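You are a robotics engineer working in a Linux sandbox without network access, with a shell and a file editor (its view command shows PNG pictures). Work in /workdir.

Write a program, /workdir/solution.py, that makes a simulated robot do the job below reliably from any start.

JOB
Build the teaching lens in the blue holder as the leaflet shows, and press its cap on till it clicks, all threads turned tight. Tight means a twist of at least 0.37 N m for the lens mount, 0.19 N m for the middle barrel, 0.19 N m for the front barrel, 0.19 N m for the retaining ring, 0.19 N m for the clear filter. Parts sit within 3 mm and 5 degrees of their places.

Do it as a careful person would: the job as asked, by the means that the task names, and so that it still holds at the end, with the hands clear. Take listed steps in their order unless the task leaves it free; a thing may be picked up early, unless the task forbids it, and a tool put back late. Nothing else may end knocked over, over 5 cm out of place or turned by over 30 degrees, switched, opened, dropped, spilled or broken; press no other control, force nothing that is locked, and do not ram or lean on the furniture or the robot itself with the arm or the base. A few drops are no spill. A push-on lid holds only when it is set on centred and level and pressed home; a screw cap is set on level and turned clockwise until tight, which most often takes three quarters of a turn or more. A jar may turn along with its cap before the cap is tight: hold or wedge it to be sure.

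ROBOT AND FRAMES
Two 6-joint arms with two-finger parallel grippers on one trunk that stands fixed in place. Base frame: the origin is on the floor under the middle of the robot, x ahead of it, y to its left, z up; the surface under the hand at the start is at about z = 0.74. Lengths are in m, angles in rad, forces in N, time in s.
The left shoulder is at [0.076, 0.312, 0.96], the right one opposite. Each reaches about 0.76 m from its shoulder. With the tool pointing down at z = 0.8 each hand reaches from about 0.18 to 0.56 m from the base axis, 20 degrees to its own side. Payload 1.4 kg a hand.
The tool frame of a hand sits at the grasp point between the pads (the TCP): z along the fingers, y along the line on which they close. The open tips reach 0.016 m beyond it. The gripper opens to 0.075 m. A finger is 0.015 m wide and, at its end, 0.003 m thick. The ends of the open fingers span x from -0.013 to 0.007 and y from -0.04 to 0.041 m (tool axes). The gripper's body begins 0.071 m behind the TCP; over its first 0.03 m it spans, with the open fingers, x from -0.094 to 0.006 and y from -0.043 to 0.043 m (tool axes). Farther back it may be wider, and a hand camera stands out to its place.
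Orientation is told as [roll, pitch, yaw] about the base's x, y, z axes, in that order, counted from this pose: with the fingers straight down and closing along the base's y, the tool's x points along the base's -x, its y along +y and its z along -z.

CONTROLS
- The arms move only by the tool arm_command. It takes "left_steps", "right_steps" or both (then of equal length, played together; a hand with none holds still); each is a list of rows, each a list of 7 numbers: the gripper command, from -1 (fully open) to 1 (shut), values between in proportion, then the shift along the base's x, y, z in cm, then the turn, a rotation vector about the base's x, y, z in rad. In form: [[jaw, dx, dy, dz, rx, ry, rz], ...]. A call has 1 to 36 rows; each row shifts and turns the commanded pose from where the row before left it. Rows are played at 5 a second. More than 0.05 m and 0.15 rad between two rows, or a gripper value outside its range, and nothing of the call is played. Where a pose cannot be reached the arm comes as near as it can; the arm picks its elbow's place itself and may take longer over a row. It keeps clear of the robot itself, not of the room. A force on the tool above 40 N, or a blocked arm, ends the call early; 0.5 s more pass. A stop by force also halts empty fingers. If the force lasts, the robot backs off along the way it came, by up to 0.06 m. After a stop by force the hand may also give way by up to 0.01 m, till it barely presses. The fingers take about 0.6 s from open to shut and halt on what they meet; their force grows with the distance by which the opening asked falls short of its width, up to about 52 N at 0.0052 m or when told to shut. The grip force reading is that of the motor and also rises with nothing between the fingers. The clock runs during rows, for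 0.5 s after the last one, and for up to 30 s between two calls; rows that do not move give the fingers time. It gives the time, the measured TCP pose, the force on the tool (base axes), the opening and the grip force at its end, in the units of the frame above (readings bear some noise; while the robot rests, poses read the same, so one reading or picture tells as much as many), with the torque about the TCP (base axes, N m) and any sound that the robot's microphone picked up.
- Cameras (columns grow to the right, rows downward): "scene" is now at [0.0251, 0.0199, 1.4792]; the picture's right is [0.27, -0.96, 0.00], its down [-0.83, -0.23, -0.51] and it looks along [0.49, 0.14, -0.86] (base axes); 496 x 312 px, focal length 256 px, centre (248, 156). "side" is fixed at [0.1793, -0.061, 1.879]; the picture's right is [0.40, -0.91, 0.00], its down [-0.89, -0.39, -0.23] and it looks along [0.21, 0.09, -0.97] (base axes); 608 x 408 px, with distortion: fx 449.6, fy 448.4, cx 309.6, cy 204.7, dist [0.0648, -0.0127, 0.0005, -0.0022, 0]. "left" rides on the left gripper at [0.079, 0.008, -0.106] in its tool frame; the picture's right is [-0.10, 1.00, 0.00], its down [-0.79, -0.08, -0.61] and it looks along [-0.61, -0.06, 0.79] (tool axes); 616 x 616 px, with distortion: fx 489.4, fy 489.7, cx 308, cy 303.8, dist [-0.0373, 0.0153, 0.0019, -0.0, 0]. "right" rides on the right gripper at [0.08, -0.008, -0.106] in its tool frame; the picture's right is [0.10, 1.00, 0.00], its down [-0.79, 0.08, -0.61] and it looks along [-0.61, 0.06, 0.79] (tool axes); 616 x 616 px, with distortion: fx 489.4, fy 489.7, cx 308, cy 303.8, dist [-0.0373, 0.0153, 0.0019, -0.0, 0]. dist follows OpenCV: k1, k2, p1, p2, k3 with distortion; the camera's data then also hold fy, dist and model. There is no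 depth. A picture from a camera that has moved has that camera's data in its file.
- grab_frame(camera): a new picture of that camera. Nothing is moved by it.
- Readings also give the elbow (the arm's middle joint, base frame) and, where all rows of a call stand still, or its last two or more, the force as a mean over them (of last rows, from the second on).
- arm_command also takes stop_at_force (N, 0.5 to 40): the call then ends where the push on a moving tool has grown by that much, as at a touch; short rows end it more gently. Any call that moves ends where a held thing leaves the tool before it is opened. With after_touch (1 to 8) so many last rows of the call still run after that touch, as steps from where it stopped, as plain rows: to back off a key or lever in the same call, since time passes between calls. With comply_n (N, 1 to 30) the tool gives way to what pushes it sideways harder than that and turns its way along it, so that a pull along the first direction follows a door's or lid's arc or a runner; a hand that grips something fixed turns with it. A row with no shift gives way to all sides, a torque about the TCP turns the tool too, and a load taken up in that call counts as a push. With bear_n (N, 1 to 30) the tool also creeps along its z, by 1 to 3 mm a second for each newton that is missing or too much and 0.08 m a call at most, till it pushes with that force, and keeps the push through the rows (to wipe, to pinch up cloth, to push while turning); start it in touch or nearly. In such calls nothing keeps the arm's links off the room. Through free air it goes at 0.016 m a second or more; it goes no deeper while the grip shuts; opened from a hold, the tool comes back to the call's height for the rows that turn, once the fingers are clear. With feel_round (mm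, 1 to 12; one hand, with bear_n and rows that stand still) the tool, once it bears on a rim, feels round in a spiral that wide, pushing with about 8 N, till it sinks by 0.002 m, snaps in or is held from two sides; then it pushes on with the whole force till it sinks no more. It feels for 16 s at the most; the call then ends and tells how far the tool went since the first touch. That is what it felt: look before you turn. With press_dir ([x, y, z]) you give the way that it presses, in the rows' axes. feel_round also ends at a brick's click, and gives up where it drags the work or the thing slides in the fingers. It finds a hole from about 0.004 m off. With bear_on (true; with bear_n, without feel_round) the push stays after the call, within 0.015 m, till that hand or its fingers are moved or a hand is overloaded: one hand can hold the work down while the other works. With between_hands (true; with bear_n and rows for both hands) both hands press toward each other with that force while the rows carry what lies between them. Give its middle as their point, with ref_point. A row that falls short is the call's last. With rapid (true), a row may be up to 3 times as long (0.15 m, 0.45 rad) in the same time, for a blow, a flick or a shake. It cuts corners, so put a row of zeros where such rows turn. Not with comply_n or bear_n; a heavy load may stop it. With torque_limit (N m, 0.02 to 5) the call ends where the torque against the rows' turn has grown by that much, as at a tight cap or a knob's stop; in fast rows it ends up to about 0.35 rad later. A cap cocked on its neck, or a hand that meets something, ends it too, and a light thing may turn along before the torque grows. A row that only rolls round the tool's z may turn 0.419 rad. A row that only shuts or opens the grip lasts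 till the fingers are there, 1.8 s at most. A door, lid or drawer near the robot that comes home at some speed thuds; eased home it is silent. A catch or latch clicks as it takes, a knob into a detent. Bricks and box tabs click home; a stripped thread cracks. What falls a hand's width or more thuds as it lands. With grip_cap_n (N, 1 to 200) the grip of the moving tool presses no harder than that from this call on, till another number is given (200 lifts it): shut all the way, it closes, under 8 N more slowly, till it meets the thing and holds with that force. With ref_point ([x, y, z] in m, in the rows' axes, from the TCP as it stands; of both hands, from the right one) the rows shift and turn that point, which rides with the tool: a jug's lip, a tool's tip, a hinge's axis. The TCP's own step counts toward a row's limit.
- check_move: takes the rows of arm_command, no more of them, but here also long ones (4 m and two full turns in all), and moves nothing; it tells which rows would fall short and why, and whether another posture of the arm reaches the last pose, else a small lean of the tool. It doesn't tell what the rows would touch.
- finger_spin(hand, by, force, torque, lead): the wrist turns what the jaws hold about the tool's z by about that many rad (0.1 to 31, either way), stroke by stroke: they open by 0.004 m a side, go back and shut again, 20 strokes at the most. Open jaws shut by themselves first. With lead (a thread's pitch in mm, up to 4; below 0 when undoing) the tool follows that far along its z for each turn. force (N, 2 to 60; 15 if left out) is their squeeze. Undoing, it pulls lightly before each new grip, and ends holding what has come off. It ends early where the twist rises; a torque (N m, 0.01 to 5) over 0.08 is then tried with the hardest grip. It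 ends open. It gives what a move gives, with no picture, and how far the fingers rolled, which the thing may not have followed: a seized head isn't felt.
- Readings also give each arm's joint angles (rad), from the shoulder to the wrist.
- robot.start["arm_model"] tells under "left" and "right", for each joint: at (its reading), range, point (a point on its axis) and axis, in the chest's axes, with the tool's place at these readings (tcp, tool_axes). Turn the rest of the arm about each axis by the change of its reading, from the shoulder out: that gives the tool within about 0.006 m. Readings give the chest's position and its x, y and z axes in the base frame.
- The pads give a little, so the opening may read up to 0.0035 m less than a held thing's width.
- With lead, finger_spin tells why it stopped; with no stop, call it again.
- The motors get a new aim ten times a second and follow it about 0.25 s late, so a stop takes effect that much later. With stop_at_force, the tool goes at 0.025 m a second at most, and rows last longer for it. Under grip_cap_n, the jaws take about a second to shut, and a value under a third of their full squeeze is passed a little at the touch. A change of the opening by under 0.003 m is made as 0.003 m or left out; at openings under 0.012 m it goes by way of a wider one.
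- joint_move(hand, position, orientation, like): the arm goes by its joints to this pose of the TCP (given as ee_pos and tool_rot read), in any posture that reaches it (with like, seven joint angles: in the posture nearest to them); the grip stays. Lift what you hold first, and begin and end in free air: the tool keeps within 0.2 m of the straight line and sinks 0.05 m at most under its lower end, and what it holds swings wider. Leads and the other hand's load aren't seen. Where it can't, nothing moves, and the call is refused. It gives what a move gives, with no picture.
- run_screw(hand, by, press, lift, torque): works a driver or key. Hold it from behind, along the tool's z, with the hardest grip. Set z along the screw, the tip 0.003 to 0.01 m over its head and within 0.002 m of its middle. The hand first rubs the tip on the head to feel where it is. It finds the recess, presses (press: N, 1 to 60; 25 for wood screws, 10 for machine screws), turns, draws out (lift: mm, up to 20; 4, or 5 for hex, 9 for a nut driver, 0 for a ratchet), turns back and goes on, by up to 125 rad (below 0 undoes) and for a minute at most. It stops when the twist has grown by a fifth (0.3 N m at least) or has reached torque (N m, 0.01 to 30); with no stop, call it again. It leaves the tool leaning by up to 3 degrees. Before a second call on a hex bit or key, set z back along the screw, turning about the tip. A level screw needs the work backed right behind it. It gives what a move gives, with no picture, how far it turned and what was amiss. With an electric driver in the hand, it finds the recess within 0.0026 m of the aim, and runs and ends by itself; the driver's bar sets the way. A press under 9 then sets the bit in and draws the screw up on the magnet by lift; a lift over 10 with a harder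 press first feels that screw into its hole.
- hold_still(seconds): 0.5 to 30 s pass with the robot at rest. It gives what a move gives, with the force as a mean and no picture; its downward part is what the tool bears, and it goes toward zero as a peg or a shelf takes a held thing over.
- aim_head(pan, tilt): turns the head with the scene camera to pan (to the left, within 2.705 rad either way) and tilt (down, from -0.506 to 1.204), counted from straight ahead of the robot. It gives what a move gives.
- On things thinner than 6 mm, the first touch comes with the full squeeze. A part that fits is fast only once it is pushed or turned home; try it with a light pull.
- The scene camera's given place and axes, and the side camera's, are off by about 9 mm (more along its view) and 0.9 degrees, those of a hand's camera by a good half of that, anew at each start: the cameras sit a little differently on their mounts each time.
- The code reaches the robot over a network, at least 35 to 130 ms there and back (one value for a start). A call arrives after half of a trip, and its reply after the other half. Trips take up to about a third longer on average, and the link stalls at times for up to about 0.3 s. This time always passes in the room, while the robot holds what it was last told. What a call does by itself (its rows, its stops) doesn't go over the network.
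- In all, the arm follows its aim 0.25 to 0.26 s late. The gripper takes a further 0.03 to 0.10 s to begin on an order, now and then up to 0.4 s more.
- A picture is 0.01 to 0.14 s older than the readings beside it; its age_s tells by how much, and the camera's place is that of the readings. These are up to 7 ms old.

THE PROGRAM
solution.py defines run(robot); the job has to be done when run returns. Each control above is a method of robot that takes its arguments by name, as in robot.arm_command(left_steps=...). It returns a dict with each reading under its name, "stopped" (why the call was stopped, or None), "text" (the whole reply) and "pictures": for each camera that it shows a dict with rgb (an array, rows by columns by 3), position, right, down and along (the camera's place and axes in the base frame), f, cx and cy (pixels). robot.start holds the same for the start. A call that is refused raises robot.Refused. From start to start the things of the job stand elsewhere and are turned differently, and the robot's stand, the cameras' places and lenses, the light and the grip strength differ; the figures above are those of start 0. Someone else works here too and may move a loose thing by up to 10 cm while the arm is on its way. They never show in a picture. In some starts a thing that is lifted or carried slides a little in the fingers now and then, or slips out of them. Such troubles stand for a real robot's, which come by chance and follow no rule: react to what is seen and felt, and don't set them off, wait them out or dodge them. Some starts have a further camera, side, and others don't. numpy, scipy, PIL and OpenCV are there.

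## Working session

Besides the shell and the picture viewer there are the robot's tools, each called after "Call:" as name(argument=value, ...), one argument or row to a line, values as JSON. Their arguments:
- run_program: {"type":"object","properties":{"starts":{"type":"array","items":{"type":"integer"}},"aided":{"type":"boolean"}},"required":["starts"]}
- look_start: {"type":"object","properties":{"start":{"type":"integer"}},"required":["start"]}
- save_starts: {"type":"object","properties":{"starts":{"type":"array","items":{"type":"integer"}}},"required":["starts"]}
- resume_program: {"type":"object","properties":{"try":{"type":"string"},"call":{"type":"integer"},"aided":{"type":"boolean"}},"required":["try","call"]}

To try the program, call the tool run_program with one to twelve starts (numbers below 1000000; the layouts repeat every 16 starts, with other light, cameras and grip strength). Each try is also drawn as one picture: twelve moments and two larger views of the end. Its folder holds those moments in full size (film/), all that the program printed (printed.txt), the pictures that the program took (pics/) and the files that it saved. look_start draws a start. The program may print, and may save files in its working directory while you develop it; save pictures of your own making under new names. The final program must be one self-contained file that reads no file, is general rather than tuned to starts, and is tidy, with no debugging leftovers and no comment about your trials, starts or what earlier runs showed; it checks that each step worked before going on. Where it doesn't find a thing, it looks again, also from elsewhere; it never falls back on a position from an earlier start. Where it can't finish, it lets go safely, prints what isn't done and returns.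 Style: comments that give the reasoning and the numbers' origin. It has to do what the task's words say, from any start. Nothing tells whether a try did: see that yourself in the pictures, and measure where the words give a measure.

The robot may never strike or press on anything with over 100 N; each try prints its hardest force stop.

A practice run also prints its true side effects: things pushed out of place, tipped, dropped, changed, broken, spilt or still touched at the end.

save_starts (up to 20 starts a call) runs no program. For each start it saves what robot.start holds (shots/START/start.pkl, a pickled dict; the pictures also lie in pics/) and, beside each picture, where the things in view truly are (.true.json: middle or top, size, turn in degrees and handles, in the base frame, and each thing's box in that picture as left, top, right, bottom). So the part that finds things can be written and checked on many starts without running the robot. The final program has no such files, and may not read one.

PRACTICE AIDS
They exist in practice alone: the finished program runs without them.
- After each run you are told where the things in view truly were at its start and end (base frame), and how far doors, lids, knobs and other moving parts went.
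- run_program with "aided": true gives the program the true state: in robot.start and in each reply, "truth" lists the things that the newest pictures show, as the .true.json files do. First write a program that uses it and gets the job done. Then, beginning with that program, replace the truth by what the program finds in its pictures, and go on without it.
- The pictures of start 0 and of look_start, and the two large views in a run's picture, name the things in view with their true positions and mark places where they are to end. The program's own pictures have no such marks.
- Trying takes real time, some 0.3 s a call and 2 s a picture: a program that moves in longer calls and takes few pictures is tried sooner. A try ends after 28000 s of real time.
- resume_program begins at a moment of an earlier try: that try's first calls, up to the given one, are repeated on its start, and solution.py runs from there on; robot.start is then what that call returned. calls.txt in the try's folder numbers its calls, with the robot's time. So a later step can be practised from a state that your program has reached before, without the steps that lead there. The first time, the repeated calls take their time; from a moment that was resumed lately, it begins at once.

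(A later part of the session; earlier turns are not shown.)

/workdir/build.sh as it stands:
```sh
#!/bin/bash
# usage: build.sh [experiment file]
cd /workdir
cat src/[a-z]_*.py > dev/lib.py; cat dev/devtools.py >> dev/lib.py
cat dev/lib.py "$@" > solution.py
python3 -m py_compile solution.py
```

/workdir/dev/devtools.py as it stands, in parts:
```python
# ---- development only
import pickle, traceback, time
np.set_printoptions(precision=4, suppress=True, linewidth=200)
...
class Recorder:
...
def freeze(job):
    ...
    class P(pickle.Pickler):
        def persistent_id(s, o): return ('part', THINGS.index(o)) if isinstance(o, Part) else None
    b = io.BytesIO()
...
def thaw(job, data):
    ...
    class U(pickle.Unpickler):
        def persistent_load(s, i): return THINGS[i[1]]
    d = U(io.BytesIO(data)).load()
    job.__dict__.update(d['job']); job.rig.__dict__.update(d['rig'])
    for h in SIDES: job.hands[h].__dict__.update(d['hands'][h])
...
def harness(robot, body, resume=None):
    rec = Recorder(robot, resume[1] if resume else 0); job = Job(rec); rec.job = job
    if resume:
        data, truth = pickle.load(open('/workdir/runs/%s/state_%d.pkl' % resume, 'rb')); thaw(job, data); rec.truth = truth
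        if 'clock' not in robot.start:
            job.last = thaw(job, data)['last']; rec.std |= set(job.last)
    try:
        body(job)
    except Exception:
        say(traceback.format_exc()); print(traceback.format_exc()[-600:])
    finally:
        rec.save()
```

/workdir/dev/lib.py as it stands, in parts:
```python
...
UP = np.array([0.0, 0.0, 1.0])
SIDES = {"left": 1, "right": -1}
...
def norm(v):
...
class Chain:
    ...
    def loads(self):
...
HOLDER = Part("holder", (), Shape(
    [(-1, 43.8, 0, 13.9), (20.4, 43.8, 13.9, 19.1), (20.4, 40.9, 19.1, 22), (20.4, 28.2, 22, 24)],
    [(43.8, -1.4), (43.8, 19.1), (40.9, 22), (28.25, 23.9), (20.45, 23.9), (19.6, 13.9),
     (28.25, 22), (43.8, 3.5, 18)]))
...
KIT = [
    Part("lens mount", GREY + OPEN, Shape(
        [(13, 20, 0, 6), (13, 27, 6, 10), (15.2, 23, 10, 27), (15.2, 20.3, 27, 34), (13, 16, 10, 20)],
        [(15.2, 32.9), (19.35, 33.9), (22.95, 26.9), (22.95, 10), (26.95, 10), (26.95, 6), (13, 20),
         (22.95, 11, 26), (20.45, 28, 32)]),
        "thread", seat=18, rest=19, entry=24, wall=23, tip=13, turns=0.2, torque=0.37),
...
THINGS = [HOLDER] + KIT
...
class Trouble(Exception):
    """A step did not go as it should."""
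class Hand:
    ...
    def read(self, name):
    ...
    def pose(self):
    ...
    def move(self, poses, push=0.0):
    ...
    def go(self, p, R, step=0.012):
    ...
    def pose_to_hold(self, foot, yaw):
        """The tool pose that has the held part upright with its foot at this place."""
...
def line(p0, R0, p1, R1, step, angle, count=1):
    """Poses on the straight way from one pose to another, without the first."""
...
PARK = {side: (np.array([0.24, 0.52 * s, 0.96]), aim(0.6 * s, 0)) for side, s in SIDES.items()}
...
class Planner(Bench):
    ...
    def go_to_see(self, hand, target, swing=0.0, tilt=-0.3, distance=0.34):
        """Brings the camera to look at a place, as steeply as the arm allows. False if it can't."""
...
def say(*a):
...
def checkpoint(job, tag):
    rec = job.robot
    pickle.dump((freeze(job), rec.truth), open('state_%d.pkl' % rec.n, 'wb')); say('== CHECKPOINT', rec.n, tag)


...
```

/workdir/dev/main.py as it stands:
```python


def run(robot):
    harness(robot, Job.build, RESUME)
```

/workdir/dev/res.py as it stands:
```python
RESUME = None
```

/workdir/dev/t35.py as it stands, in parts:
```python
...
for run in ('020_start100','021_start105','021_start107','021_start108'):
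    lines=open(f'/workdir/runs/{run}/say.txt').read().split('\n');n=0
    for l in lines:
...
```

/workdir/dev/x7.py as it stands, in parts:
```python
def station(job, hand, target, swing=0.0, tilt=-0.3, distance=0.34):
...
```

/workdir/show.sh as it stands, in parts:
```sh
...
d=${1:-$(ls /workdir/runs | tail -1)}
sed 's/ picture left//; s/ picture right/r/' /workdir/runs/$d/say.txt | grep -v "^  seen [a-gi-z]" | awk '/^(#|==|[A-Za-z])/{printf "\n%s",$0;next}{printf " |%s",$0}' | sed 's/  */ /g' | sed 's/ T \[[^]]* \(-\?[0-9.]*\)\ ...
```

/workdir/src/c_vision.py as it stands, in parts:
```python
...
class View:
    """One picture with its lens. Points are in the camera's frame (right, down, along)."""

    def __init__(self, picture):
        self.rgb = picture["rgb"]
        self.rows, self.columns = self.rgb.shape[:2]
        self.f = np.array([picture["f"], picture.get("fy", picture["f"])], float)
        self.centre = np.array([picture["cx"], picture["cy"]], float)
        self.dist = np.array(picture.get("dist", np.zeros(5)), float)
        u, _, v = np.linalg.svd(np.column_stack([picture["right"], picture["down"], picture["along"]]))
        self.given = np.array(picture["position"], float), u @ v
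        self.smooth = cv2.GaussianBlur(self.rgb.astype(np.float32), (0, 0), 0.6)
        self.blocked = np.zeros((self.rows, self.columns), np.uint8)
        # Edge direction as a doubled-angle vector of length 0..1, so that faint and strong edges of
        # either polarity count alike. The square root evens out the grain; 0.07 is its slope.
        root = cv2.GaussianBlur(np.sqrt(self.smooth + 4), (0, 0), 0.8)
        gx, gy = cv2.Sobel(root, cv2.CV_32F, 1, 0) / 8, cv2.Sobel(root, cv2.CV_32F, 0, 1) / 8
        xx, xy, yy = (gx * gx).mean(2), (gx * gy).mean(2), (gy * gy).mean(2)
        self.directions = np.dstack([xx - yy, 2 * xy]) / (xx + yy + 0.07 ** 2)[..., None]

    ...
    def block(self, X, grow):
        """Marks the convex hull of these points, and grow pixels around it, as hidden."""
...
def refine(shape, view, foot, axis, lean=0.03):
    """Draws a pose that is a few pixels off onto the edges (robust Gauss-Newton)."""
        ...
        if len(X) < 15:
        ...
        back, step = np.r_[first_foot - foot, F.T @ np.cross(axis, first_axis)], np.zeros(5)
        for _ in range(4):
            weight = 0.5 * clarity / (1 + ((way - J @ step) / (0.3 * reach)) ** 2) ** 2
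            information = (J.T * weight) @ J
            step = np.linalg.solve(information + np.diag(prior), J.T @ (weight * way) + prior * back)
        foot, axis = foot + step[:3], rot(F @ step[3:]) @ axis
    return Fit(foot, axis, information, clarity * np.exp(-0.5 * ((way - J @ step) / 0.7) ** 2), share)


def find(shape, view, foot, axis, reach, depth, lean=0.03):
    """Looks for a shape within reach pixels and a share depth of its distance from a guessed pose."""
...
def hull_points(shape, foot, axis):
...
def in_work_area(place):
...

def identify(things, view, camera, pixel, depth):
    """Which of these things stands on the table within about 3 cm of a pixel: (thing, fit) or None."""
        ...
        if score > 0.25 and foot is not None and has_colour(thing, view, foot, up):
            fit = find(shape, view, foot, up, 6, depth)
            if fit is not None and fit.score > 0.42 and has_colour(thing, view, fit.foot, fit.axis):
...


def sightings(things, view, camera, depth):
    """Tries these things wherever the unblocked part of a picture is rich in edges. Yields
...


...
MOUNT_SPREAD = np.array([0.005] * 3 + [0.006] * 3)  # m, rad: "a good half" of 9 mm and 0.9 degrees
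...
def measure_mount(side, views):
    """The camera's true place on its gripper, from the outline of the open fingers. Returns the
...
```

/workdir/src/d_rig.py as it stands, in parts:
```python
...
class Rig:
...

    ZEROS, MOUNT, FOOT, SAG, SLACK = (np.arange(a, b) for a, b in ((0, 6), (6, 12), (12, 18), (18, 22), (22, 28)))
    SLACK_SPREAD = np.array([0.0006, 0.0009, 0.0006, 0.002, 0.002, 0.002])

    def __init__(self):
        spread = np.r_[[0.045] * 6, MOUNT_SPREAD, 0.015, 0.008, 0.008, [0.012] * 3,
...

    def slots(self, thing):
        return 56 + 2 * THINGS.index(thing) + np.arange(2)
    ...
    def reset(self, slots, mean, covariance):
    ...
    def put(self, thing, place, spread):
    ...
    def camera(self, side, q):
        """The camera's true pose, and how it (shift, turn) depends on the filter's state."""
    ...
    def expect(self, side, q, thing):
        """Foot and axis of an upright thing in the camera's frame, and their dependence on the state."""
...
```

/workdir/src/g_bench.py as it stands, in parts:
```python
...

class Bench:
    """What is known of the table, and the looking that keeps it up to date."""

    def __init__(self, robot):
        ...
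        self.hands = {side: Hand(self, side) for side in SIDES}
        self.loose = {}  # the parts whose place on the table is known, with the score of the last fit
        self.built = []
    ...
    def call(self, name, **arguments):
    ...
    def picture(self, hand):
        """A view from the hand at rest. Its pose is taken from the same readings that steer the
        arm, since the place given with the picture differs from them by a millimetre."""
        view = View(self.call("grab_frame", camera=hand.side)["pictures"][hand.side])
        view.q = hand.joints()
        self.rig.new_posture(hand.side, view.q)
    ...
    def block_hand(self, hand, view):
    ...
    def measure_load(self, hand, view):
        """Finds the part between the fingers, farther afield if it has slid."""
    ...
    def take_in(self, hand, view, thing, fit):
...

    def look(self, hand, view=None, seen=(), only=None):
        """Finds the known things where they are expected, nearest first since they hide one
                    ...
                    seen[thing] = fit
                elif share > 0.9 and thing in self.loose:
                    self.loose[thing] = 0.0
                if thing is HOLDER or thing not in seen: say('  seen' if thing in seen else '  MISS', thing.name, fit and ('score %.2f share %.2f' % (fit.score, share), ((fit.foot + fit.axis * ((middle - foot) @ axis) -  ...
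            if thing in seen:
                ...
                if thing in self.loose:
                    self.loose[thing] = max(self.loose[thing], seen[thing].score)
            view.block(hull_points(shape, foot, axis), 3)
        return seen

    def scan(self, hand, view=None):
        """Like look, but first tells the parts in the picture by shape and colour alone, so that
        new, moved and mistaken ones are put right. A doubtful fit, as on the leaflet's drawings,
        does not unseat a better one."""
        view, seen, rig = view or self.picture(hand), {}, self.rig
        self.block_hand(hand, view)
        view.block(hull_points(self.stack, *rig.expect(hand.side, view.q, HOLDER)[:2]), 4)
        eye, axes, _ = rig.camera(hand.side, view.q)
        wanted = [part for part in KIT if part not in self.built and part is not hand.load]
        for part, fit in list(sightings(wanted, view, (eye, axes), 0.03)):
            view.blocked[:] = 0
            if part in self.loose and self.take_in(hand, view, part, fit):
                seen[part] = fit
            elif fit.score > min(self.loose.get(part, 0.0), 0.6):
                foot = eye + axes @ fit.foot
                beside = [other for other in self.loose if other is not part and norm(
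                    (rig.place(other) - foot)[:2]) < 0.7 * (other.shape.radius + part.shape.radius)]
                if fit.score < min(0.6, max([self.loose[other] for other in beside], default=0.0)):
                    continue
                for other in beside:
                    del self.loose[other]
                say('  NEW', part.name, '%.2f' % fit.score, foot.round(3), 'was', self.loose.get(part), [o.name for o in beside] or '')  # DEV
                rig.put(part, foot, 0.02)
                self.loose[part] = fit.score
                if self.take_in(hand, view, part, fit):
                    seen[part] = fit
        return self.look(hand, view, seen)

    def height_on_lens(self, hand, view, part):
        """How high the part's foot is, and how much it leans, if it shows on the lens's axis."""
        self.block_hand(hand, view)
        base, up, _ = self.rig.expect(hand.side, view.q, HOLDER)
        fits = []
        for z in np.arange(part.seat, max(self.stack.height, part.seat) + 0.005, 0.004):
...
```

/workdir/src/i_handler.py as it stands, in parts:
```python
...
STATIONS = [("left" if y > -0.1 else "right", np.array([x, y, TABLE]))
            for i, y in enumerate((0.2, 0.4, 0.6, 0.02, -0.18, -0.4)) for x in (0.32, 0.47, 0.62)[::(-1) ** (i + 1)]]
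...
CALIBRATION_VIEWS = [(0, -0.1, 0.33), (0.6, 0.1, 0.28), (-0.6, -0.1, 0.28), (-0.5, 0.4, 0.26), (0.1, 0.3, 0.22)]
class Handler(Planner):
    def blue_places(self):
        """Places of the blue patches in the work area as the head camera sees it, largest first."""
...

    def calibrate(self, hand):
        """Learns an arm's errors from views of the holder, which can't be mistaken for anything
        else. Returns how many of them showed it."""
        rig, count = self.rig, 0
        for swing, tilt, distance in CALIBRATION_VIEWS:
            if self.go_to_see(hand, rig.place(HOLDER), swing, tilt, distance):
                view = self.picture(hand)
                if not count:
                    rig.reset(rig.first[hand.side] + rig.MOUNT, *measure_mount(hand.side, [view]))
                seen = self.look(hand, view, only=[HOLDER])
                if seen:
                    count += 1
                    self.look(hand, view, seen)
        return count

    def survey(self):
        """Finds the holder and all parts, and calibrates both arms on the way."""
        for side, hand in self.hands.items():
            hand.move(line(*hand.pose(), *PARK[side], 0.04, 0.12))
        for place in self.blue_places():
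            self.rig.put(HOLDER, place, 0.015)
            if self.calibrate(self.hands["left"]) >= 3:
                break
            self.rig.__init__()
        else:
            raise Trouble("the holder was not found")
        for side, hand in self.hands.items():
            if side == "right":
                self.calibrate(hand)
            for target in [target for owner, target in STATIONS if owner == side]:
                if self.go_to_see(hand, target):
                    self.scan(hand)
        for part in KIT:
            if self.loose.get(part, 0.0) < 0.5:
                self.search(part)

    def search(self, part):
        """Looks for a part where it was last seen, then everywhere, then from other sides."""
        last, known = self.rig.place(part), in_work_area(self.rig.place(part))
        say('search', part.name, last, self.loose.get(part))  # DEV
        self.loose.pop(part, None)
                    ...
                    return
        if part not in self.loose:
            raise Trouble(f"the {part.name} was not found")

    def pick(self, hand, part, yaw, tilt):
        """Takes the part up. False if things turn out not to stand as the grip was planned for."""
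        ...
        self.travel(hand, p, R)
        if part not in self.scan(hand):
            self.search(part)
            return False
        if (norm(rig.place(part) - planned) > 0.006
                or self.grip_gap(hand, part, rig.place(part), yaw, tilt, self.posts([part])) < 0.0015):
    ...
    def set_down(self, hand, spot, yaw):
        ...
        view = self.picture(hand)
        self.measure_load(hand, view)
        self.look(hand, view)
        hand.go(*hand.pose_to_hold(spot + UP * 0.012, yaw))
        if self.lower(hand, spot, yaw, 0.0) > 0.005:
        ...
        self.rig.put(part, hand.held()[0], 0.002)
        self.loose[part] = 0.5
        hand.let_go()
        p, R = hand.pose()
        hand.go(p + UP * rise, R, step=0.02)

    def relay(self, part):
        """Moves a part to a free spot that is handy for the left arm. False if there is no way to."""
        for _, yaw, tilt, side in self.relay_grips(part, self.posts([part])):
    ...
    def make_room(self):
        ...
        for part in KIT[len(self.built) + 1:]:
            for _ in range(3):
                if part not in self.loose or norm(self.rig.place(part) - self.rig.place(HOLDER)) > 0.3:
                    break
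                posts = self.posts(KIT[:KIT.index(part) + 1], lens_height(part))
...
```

View /workdir/v/a.png

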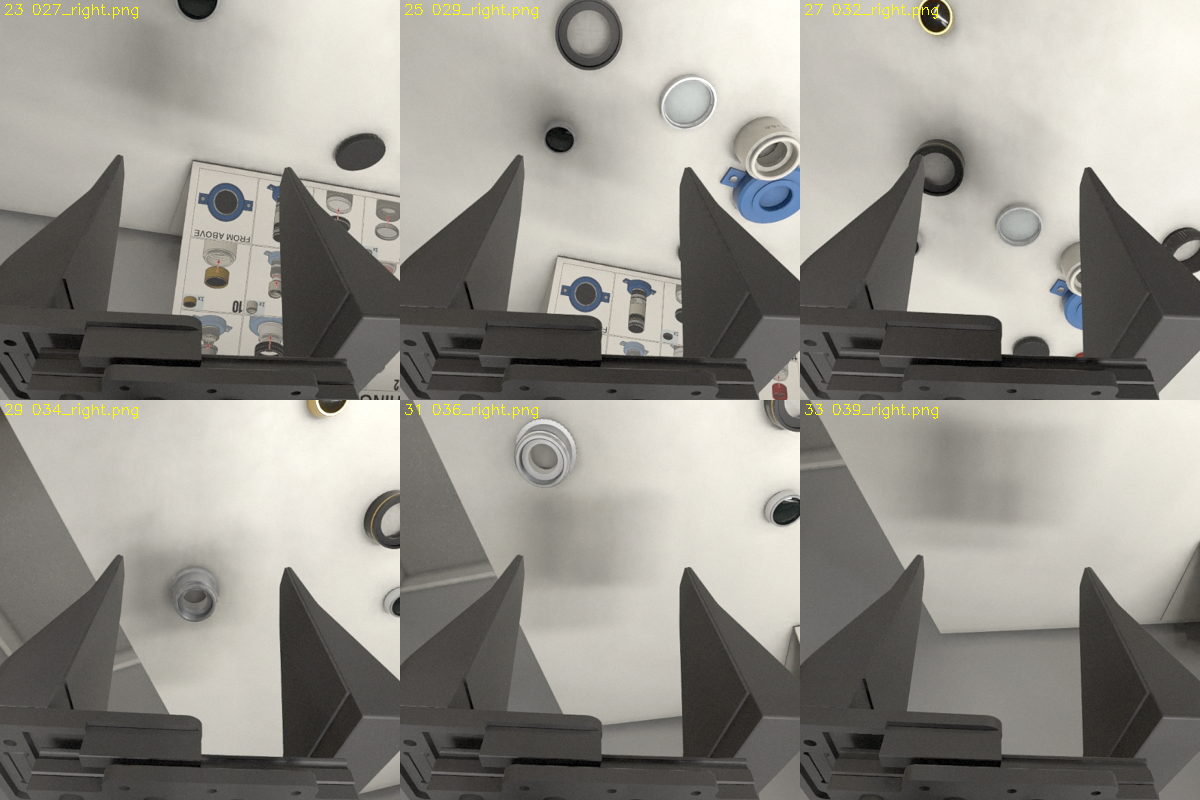

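```bash
cd /workdir; cp -r src old/src_1300; python3 - <<'E'
import re
def sub(f,a,b,n=1):
    s=open(f).read();assert s.count(a)>=1,(f,a);s=s.replace(a,b) if n==0 else s.replace(a,b,n);open(f,'w').write(s)
f='src/g_bench.py'
sub(f,'''class Bench:
''','''class Record:
    """How well a loose part is known. The leaflet's drawings can pass for parts in one picture, but
    not from two places, so only then is the record sure."""

    def __init__(self, score=0.0, eye=None):
        self.score, self.eye, self.sure = score, eye, False

    def note(self, score, eye):
        self.eye = eye if self.eye is None else self.eye
        self.score = max(self.score, score)
        self.sure = self.sure or (norm(eye - self.eye) > 0.07 and self.score > 0.5)


class Bench:
''')
sub(f,"self.loose = {}  # the parts whose place on the table is known, with the score of the last fit","self.loose = {}  # the records of the parts that have a place on the table")
sub(f,'''        view = View(self.call("grab_frame", camera=hand.side)["pictures"][hand.side])
''','''        for _ in range(4):
            before = hand.read("ee_pos")
            self.call("hold_still", seconds=0.5)
            if norm(hand.read("ee_pos") - before) < 0.0005:
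                break
        view = View(self.call("grab_frame", camera=hand.side)["pictures"][hand.side])
''')
sub(f,'''                elif share > 0.9 and thing in self.loose:
                    self.loose[thing] = 0.0
''','''                elif share > 0.8 and thing in self.loose and (fit is None or fit.score < 0.3):
                    self.loose[thing] = Record()
''')
sub(f,'''                    self.loose[thing] = max(self.loose[thing], seen[thing].score)
''','''                    self.loose[thing].note(seen[thing].score, eye)
''')
s=open(f).read()
a=s.index('    def scan(');b=s.index('    def height_on_lens')
s=s[:a]+'''    def scan(self, hand, view=None):
        """Like look, but also tells the parts in the picture by shape and colour alone, so that new,
        moved and mistaken ones are put right."""
        view, rig = view or self.picture(hand), self.rig
        seen = self.look(hand, view)
        self.block_hand(hand, view)
        view.block(hull_points(self.stack, *rig.expect(hand.side, view.q, HOLDER)[:2]), 4)
        eye, axes, _ = rig.camera(hand.side, view.q)
        wanted = [part for part in KIT if part not in self.built and part is not hand.load]
        for part, fit in list(sightings(wanted, view, (eye, axes))):
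            foot, old = eye + axes @ fit.foot, self.loose.get(part, Record())
            beside = [other for other in self.loose if norm((rig.place(other) - foot)[:2])
                      < 0.7 * (other.shape.radius + part.shape.radius)]
            if any(other in seen and (other is part or seen[other].evidence > fit.evidence) for other in beside):
                continue
            if part not in beside and fit.score < old.score + 0.05 * old.sure:
                continue
            if any(self.loose[other].score > fit.score for other in beside if other not in seen and other is not part):
                continue
            say('  NEW', part.name, '%.2f' % fit.score, foot.round(3), 'was %.2f' % old.score, [o.name for o in beside] or '')  # DEV
            for other in beside:
                del self.loose[other]
                seen.pop(other, None)
            rig.put(part, foot, 0.02)
            self.loose[part] = Record()
            view.blocked[:] = 0
            if self.take_in(hand, view, part, fit):
                seen[part] = fit
                self.loose[part].note(fit.score, eye)
            else: say('  (not on table)')  # DEV
        return seen

'''+s[b:]
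open(f,'w').write(s)
sub(f,'''    def look(self, hand, view=None, seen=(), only=None):''','''    def look(self, hand, view=None, seen=(), only=None):''')
f='src/c_vision.py'
sub(f,'def identify(things, view, camera, pixel, depth):','def identify(things, view, camera, pixel):')
sub(f,'fit = find(shape, view, foot, up, 6, depth)','fit = find(shape, view, foot, up, 6, 0.0)')
sub(f,'def sightings(things, view, camera, depth):','def sightings(things, view, camera):')
sub(f,'identify(things, view, camera, pixel, depth)','identify(things, view, camera, pixel)')
f='src/d_rig.py'
s=open(f).read()
a=s.index('    def __init__');b=s.index('    def slots')
s=s[:a]+'''    SPREAD = np.r_[[0.045] * 6, MOUNT_SPREAD, 0.015, 0.008, 0.008, [0.012] * 3,
                   0.0015, 0.0015, 0.005, 0.005, SLACK_SPREAD]
    USUAL_SAG = 0.0014, 0, 0.007, 0.006  # rad per N m

    def __init__(self):
        self.x, self.C = np.zeros(56 + 2 * len(THINGS)), np.eye(56 + 2 * len(THINGS))
        self.first = {"left": 0, "right": 28}
        self.last_posture = {side: np.zeros(6) for side in SIDES}
        for side in SIDES:
            self.forget(side)

    def forget(self, side):
        self.reset(self.first[side] + np.arange(28), 0.0, np.diag(self.SPREAD ** 2))
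        self.x[self.first[side] + self.SAG] = self.USUAL_SAG

'''+s[b:]
s=s.replace('0.002, 0.002, 0.002])\n\n    SPREAD','0.002, 0.002, 0.002])\n    SPREAD')
open(f,'w').write(s)
f='src/i_handler.py'
s=open(f).read()
a=s.index('    def calibrate');b=s.index('    def pick')
s=s[:a]+'''    def calibrate(self, hand):
        """Learns an arm's errors afresh from views of the holder, which can't be mistaken for anything
        else. False unless all views but one at most agree."""
        rig, found = self.rig, []
        rig.forget(hand.side)
        for swing, tilt, distance in CALIBRATION_VIEWS:
            if self.go_to_see(hand, rig.place(HOLDER), swing, tilt, distance):
                view = self.picture(hand)
                if not found:
                    rig.reset(rig.first[hand.side] + rig.MOUNT, *measure_mount(hand.side, [view]))
                seen = self.look(hand, view, only=[HOLDER])
                found.append(bool(seen))
                if seen:
                    self.look(hand, view, seen)
        return any(found) and found.count(False) < 2

    def survey(self):
        """Finds the holder and all parts, and calibrates both arms on the way."""
        left, right = self.hands.values()
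        for hand in (left, right):
            hand.move(line(*hand.pose(), *PARK[hand.side], 0.04, 0.12))
        for place in self.blue_places():
            self.rig.put(HOLDER, place, 0.015)
            if self.calibrate(left):
                break
        else:
            raise Trouble("the holder was not found")
        for hand in (left, right):
            if hand is right and not self.calibrate(right):
                self.calibrate(right)
            for target in [target for side, target in STATIONS if side == hand.side]:
                if self.go_to_see(hand, target):
                    self.scan(hand)

    def is_sure(self, part):
        return part in self.loose and self.loose[part].sure

    def confirm(self, part):
        """Looks from several sides at the place where the part is thought to be."""
        place = self.rig.place(part)
        hand = self.hands["left" if place[1] > -0.1 else "right"]
        for swing in (0.0, 0.45, -0.45):
            if self.go_to_see(hand, self.rig.place(part), swing, distance=0.27):
                self.scan(hand)
            if self.is_sure(part) or part not in self.loose:
                break
        return self.is_sure(part)

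    def search(self, part):
        """Looks for a part where it was last seen, then everywhere, then from other sides."""
        last = self.rig.place(part)
        say('search', part.name, last, part in self.loose and self.loose[part].score)  # DEV
        if in_work_area(last) and self.confirm(part):
            return
        for swing, distance in ((0, 0.3), (0.6, 0.27), (-0.6, 0.27)):
            for side, target in sorted(STATIONS, key=lambda station: norm(station[1] - last)):
                self.loose.pop(part, None)
                if self.go_to_see(self.hands[side], target, swing, distance=distance):
                    self.scan(self.hands[side])
                if part in self.loose and self.confirm(part):
                    return
        self.loose.pop(part, None)
        raise Trouble(f"the {part.name} was not found")

    def take_stock(self):
        """Makes sure of every part that is left: each is also an obstacle, and only when all are
        accounted for can none have been taken for a similar one."""
        for _ in range(2 * len(KIT)):
            unsure = [part for part in KIT if part not in self.built and not self.is_sure(part)]
            if not unsure:
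                return
            self.search(min(unsure, key=lambda part: part not in self.loose))

'''+s[b:]
s=s.replace('''        if part not in self.scan(hand):
            self.search(part)
            return False
''','''        if part not in self.scan(hand):
            self.loose[part] = Record()
            return False
''')
s=s.replace('''            if part not in self.loose:
                self.search(part)
            foot''','''            self.take_stock()
            foot''')
s=s.replace('''            for _ in range(3):
                if part not in self.loose or norm(''','''            for _ in range(3):
                self.take_stock()
                if norm(''')
s=s.replace("        self.loose[part] = 0.5\n","        self.loose[part] = Record(0.55, np.zeros(3))\n")
s=s.replace('''        hand.go(p + UP * rise, R, step=0.02)

    def relay''','''        hand.go(p + UP * rise, R, step=0.02)
        self.look(hand)

    def relay''')
s=s.replace('''        self.measure_load(hand, view)
        self.look(hand, view)
        hand.go(*hand.pose_to_hold(spot''','''        self.measure_load(hand, view)
        self.scan(hand, view)
        hand.go(*hand.pose_to_hold(spot''')
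open(f,'w').write(s)
E
cat > show.py <<'E'
#!/usr/bin/env python3
"""show.py RUN [from [to]] [-v]: compact log"""
import sys,re,os,glob
a=[x for x in sys.argv[1:] if x!='-v'];v='-v' in sys.argv
run=sorted(glob.glob('/workdir/runs/*'+a[0]+('' if 'start' in a[0] and a[0][-1].isdigit() else '*')))[-1]
lo,hi=(int(a[1]) if len(a)>1 else 0),(int(a[2]) if len(a)>2 else 10**6)
n=0;out=[]
for l in open(run+'/say.txt'):
    l=l.rstrip('\n');m=re.match(r'#(\d+)',l)
    if m: n=int(m[1])
    if not lo<=n<=hi: continue
    l=re.sub(r'\s+',' ',l) if l[0]!=' ' else ' '+re.sub(r'\s+',' ',l.strip())
    l=re.sub(r"score |share |'|was 0.00|lens cell|t=\d+ |rows ",'',l).replace(', ',',')
    l=re.sub(r' T \[[^]]*,(-?[\d.]+)\]',r' Tz \1',l);l=re.sub(r'\{stop.*','',l);l=l.replace('; the commanded pose is now the measured one','')
    if not v:
        if m and not re.search('stopped|heard|reach|blocked|left the',l): continue
        if re.match(r' (foot|seen|held|TRUTH|turned)',l) or 'CHECKPOINT' in l and 'hover' in l: continue
        q=re.match(r' load .*\(([\d.]+),(\d),\[(.*?)\],\[(.*?)\]',l)
        if q and float(q[1])>0.5 and max(abs(float(x)) for x in (q[3]+','+q[4]).split(','))<2: continue
        if 'torque grew' in l and 'heard' not in l: continue
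        if l[0]==' ': l=' %d:'%n+l[1:]
    else: l=l.replace(' picture left','').replace(' picture right','r')
    out.append((' |'+l[1:]) if l[0]==' ' else '\n'+l[:int(os.environ.get('W',250))])
print(os.path.basename(run),''.join(out).replace('\n== CHECKPOINT',' =='))
E
chmod +x show.py; ./build.sh dev/res.py dev/main.py; ./show.py 023_start0
```

```text
Traceback (most recent call last):
  File "/workdir/./show.py", line 12, in <module>
    l=re.sub(r'\s+',' ',l) if l[0]!=' ' else ' '+re.sub(r'\s+',' ',l.strip())
                              ~^^^
IndexError: string index out of range
```

```bash
cd /workdir; sed -i "s/    if not lo<=n<=hi: continue/    if not l or not lo<=n<=hi: continue/" show.py; python3 - <<'E'
def sub(f,a,b,n=1):
    s=open(f).read();assert s.count(a)>=1,(f,a);s=s.replace(a,b) if n==0 else s.replace(a,b,n);open(f,'w').write(s)
f='src/g_bench.py'
s=open(f).read()
a=s.index('class Record');b=s.index('class Bench')
s=s[:a]+'''class Record:
    """How well a loose part is known. The leaflet's drawings can pass for parts in one picture, but
    not from several places, so only then is the record sure."""

    def __init__(self):
        self.score, self.eyes, self.sure = 0.0, [], False

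    def note(self, score, eye):
        if all(norm(eye - other) > 0.07 for other in self.eyes):
            self.eyes.append(eye)
        self.score = max(self.score, score)
        self.sure = self.sure or len(self.eyes) >= (2 if self.score > 0.55 else 3)


'''+s[b:]
open(f,'w').write(s)
sub('src/i_handler.py',"        self.loose[part] = Record(0.55, np.zeros(3))\n","        self.loose[part] = Record()\n        self.loose[part].sure = True\n")
E
./build.sh dev/res.py dev/main.py; ./show.py 023_start0
```

```text
023_start0  |16:NEW middle barrel 0.45 [0.737 0.244 0.731] was None |16:NEW small  0.78 [0.583 0.159 0.739] was None |16:NEW flat  0.43 [0.757 0.154 0.741] was None |16:NEW front cap 0.73 [0.595 0.095 0.737] was None |18:NEW lens mount 0.72 [0.534 0.269 0.741] was None |18:NEW clear filter 0.63 [0.428 0.148 0.744] was None |20:NEW iris unit 0.91 [0.384 0.232 0.74 ] was None |22:NEW large  0.81 [0.332 0.556 0.743] was None |22:NEW aperture ring 0.84 [0.399 0.413 0.742] was None |26:MISS middle barrel (0.32 1.00,[-5.0,-3.1,-2.4]) |30:NEW focus ring 0.79 [0.465 0.611 0.741] was None |34:NEW middle barrel 0.66 [0.392 0.021 0.741] was 0.0 |34:NEW flat  0.53 [ 0.362 -0.149 0.738] was 0.42994018973926434 |36:NEW front barrel 0.65 [ 0.538 -0.007 0.739] was None |51:NEW retaining ring 0.63 [ 0.645 -0.259 0.74 ] was None == 61 surveyed
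relay front cap left -0.66 0.43 |67:MISS front cap (0.09 1.00,[2.1,1.7,2.1])
relay front cap left -0.66 0.43 |70:NEW front cap 0.71 [0.614 0.008 0.74 ] was 0.0
fetch lens mount [0.5372 0.2702 0.74 ] [ 0. -0.06 0.42] |72:NEW focus ring 0.61 [0.831 0.228 0.737] was 0.7859434810963546 |119:on lens lens mount 0.76 z 18.1 aside 0.1 lean 0.3 depth -0.6 == 119 built lens mount
fetch small  [0.5859 0.1596 0.74 ] [ 0. -0.26 0.42] |121:MISS focus ring (0.20 0.61,[5.4,-5.8,0.1]) |137:MISS focus ring (0.21 1.00,[3.6,-2.5,-3.6]) |151:MISS focus ring (0.25 1.00,[6.7,-5.9,-3.6]) |151:on lens small  0.87 z 38.3 aside 0.0 lean 0.0 depth -0.0 == 151 built small 
fetch aperture ring [0.399 0.4116 0.74 ] [0. 0.32 0.42] |167:MISS focus ring (0.21 0.62,[5.0,-0.1,-3.6]) |191:on lens aperture ring 0.84 z 28.3 aside 0.1 lean 0.1 depth 0.2 == 191 built aperture ring
fetch middle barrel [0.3962 0.0223 0.74 ] [ 0. -0.69 0.42] |285:MISS holder (0.39 0.81,[-0.0,0.3,-0.2]) |285:on lens middle barrel 0.62 z 46.4 aside 0.2 lean 0.3 depth -0.5 == 285 built middle barrel
fetch iris unit [0.3885 0.232 0.74 ] [ 0. -0.2 0.42] |317:on lens iris unit 0.83 z 76.3 aside 0.2 lean 0.1 depth 0.2 == 317 built iris unit
fetch flat  [ 0.3656 -0.1463 0.74 ] [ 0. -0.97 0.42] |346:on lens flat  0.86 z 91.0 aside 0.2 lean 0.5 depth -1.2 == 346 built flat 
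fetch focus ring [0.8254 0.2295 0.74 ] None
Traceback (most recent call last): |346:File "solution.py",line 1671,in harness |346:body(job) |346:~~~~^^^^^ |346:File "solution.py",line 1584,in build |346:self.add(part) |346:~~~~~~~~^^^^^^ |346:File "solution.py",line 1563,in add |346:self.fetch(part) |346:~~~~~~~~~~^^^^^^ |346:File "solution.py",line 1437,in fetch |346:raise Trouble(f"the {part.name} could not be taken")
<run_path>.Trouble: the focus ring could not be taken
```

Call:
run_program(
  starts=[0,1],
  aided=true,
)

```text
start 0: the program ran to its end; ended at 35 s after 26 calls; force stops 0; side effects: none; picture: runs/024_start0/film.png
truly, at the start (base frame, m): small lens cell middle [0.593, 0.159, 0.752], turned -177.0 degrees; aperture ring middle [0.406, 0.411, 0.749], turned 56.0 degrees; iris unit middle [0.396, 0.232, 0.749], turned 161.0 degrees; flat lens cell middle [0.372, -0.147, 0.747], turned 145.0 degrees; focus ring middle [0.472, 0.61, 0.752], turned 13.0 degrees; large lens cell middle [0.34, 0.553, 0.75], turned -80.0 degrees; lens mount middle [0.545, 0.27, 0.757], turned -127.0 degrees; middle barrel middle [0.403, 0.022, 0.76], turned -147.0 degrees; front barrel middle [0.548, -0.007, 0.762], turned -44.0 degrees; retaining ring middle [0.651, -0.258, 0.751], turned 144.0 degrees; clear filter middle [0.439, 0.149, 0.745], turned -97.0 degrees; front cap middle [0.604, 0.097, 0.746], turned -175.0 degrees
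truly, at the end (base frame, m): small lens cell middle [0.593, 0.159, 0.752], turned -177.0 degrees; aperture ring middle [0.406, 0.411, 0.749], turned 56.0 degrees; iris unit middle [0.396, 0.232, 0.749], turned 161.0 degrees; flat lens cell middle [0.372, -0.147, 0.747], turned 145.0 degrees; focus ring middle [0.472, 0.61, 0.752], turned 13.0 degrees; large lens cell middle [0.34, 0.553, 0.75], turned -80.0 degrees; lens mount middle [0.545, 0.27, 0.757], turned -127.0 degrees; middle barrel middle [0.403, 0.022, 0.76], turned -147.0 degrees; front barrel middle [0.548, -0.007, 0.762], turned -44.0 degrees; retaining ring middle [0.651, -0.258, 0.751], turned 144.0 degrees; clear filter middle [0.439, 0.149, 0.745], turned -97.0 degrees; front cap middle [0.604, 0.097, 0.746], turned -175.0 degrees; leaflet middle [0.791, 0.086, 0.873], turned -88.0 degrees
job.stack.__dict__, last={a: v for a, v in job.last.items() if a not in ('pictures', 'text')},
    ~~~~~~~~~^^^^^^^^^^^^^^^^^^^^^^^^^^^^^^^^^^^^^^^^^^^^^^^^^^^^^^^^^^^^^^^^^^^^^^^^^^^^^^^^^^^^^^^^^^^^^^^^^^^^^^^^^^^^^^^^^^^^^^^^^^^^^^^^^^^^^^^
                   hands={h: {k: v for k, v in x.__dict__.items() if k not in ('job', 'rig')} for h, x in job.hands.items()}))
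                   ^^^^^^^^^^^^^^^^^^^^^^^^^^^^^^^^^^^^^^^^^^^^^^^^^^^^^^^^^^^^^^^^^^^^^^^^^^^^^^^^^^^^^^^^^^^^^^^^^^^^^^^^^^^
_pickle.PicklingError: Can't pickle <class '<run_path>.Record'>: import of module '<run_path>' failed

start 1: the program ran to its end; ended at 36 s after 25 calls; force stops 0; side effects: none; picture: runs/024_start1/film.png
truly, at the start (base frame, m): small lens cell middle [0.472, 0.136, 0.752], turned 0.0 degrees; aperture ring middle [0.577, 0.374, 0.749], turned -129.0 degrees; iris unit middle [0.523, 0.64, 0.749], turned -114.0 degrees; flat lens cell middle [0.53, 0.002, 0.747], turned -21.0 degrees; focus ring middle [0.435, 0.229, 0.752], turned -163.0 degrees; large lens cell middle [0.348, 0.413, 0.75], turned 167.0 degrees; lens mount middle [0.374, 0.333, 0.757], turned -164.0 degrees; middle barrel middle [0.511, -0.191, 0.76], turned -56.0 degrees; front barrel middle [0.595, 0.112, 0.762], turned -64.0 degrees; retaining ring middle [0.605, 0.022, 0.751], turned 77.0 degrees; clear filter middle [0.603, 0.22, 0.745], turned 174.0 degrees; front cap middle [0.439, -0.032, 0.746], turned 69.0 degrees; leaflet middle [0.77, 0.221, 0.873], turned -94.0 degrees
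truly, at the end (base frame, m): small lens cell middle [0.472, 0.136, 0.752], turned 0.0 degrees; aperture ring middle [0.577, 0.374, 0.749], turned -129.0 degrees; iris unit middle [0.523, 0.64, 0.749], turned -114.0 degrees; flat lens cell middle [0.53, 0.002, 0.747], turned -21.0 degrees; focus ring middle [0.435, 0.229, 0.752], turned -163.0 degrees; large lens cell middle [0.348, 0.413, 0.75], turned 167.0 degrees; lens mount middle [0.374, 0.333, 0.757], turned -164.0 degrees; middle barrel middle [0.511, -0.191, 0.76], turned -56.0 degrees; front barrel middle [0.595, 0.112, 0.762], turned -64.0 degrees; retaining ring middle [0.605, 0.022, 0.751], turned 77.0 degrees; clear filter middle [0.603, 0.22, 0.745], turned 174.0 degrees; front cap middle [0.439, -0.032, 0.746], turned 69.0 degrees; leaflet middle [0.77, 0.221, 0.873], turned -94.0 degrees
job.stack.__dict__, last={a: v for a, v in job.last.items() if a not in ('pictures', 'text')},
    ~~~~~~~~~^^^^^^^^^^^^^^^^^^^^^^^^^^^^^^^^^^^^^^^^^^^^^^^^^^^^^^^^^^^^^^^^^^^^^^^^^^^^^^^^^^^^^^^^^^^^^^^^^^^^^^^^^^^^^^^^^^^^^^^^^^^^^^^^^^^^^^^
                   hands={h: {k: v for k, v in x.__dict__.items() if k not in ('job', 'rig')} for h, x in job.hands.items()}))
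                   ^^^^^^^^^^^^^^^^^^^^^^^^^^^^^^^^^^^^^^^^^^^^^^^^^^^^^^^^^^^^^^^^^^^^^^^^^^^^^^^^^^^^^^^^^^^^^^^^^^^^^^^^^^^
_pickle.PicklingError: Can't pickle <class '<run_path>.Record'>: import of module '<run_path>' failed
```

```bash
cd /workdir; python3 - <<'E'
f='dev/devtools.py';s=open(f).read()
s=s.replace("if isinstance(o, Part) else None","if isinstance(o, Part) else ('record', pickle.dumps(o.__dict__)) if isinstance(o, Record) else None")
s=s.replace("def persistent_load(s, i): return THINGS[i[1]]","""def persistent_load(s, i):
            if i[0] == 'part': return THINGS[i[1]]
            r = Record(); r.__dict__.update(pickle.loads(i[1])); return r""")
s=s.replace("print(traceback.format_exc()[-600:])","print(traceback.format_exc().strip().split('\\n')[-1][:200])")
s=s.replace("say(traceback.format_exc());","say('ERROR', ' < '.join('%s:%d' % (f.name, f.lineno) for f in traceback.extract_tb(sys.exc_info()[2])[:0:-1]), repr(sys.exc_info()[1]));")
s=s.replace("import pickle, traceback, time","import pickle, traceback, time, sys")
open(f,'w').write(s)
E
./build.sh dev/res.py dev/main.py
```

```text
(no output)
```

Call:
run_program(
  starts=[0,1],
  aided=true,
)

```text
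start 0: the program ran to its end; ended at 1308 s after 903 calls; force stops 0; side effects: tl filter is still touched; tl cap is still touched; picture: runs/025_start0/film.png
truly, at the start (base frame, m): small lens cell middle [0.593, 0.159, 0.752], turned -177.0 degrees; aperture ring middle [0.406, 0.411, 0.749], turned 56.0 degrees; iris unit middle [0.396, 0.232, 0.749], turned 161.0 degrees; flat lens cell middle [0.372, -0.147, 0.747], turned 145.0 degrees; focus ring middle [0.472, 0.61, 0.752], turned 13.0 degrees; large lens cell middle [0.34, 0.553, 0.75], turned -80.0 degrees; lens mount middle [0.545, 0.27, 0.757], turned -127.0 degrees; middle barrel middle [0.403, 0.022, 0.76], turned -147.0 degrees; front barrel middle [0.548, -0.007, 0.762], turned -44.0 degrees; retaining ring middle [0.651, -0.258, 0.751], turned 144.0 degrees; clear filter middle [0.439, 0.149, 0.745], turned -97.0 degrees; front cap middle [0.604, 0.097, 0.746], turned -175.0 degrees
truly, at the end (base frame, m): small lens cell middle [0.52, 0.14, 0.79], turned 179.0 degrees; aperture ring middle [0.52, 0.14, 0.777], turned 18.0 degrees; iris unit middle [0.52, 0.14, 0.825], turned 152.0 degrees; focus ring middle [0.52, 0.14, 0.807], turned -44.0 degrees; large lens cell middle [0.52, 0.14, 0.862], turned -143.0 degrees; lens mount middle [0.52, 0.14, 0.775], turned -170.0 degrees; middle barrel middle [0.52, 0.14, 0.806], turned -92.0 degrees; front barrel middle [0.52, 0.14, 0.842], turned 4.0 degrees; retaining ring middle [0.52, 0.14, 0.869], turned -123.0 degrees; clear filter middle [0.52, 0.14, 0.883], turned -77.0 degrees; front cap middle [0.52, 0.14, 0.891], turned -156.0 degrees; leaflet middle [0.791, 0.086, 0.873], turned -88.0 degrees
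<run_path>.Trouble: the cap does not click

start 1: the program ran to its end; ended at 203 s after 130 calls; force stops 0; side effects: none; picture: runs/025_start1/film.png
truly, at the start (base frame, m): small lens cell middle [0.472, 0.136, 0.752], turned 0.0 degrees; aperture ring middle [0.577, 0.374, 0.749], turned -129.0 degrees; iris unit middle [0.523, 0.64, 0.749], turned -114.0 degrees; flat lens cell middle [0.53, 0.002, 0.747], turned -21.0 degrees; focus ring middle [0.435, 0.229, 0.752], turned -163.0 degrees; large lens cell middle [0.348, 0.413, 0.75], turned 167.0 degrees; lens mount middle [0.374, 0.333, 0.757], turned -164.0 degrees; middle barrel middle [0.511, -0.191, 0.76], turned -56.0 degrees; front barrel middle [0.595, 0.112, 0.762], turned -64.0 degrees; retaining ring middle [0.605, 0.022, 0.751], turned 77.0 degrees; clear filter middle [0.603, 0.22, 0.745], turned 174.0 degrees; front cap middle [0.439, -0.032, 0.746], turned 69.0 degrees; leaflet middle [0.77, 0.221, 0.873], turned -94.0 degrees
truly, at the end (base frame, m): small lens cell middle [0.472, 0.136, 0.752], turned 0.0 degrees; aperture ring middle [0.577, 0.374, 0.749], turned -129.0 degrees; iris unit middle [0.523, 0.64, 0.749], turned -114.0 degrees; flat lens cell middle [0.53, 0.002, 0.747], turned -21.0 degrees; focus ring middle [0.435, 0.229, 0.752], turned -163.0 degrees; large lens cell middle [0.348, 0.413, 0.75], turned 167.0 degrees; lens mount middle [0.286, 0.373, 0.76], turned -69.0 degrees; middle barrel middle [0.511, -0.191, 0.76], turned -56.0 degrees; front barrel middle [0.595, 0.112, 0.762], turned -64.0 degrees; retaining ring middle [0.605, 0.022, 0.751], turned 77.0 degrees; clear filter middle [0.458, 0.398, 0.745], turned -163.0 degrees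; front cap middle [0.439, -0.032, 0.746], turned 69.0 degrees; leaflet middle [0.77, 0.221, 0.873], turned -94.0 degrees
<run_path>.Trouble: stopped in row 4 (left hand): the held thing left the tool; the commanded pose is now the measured one
```

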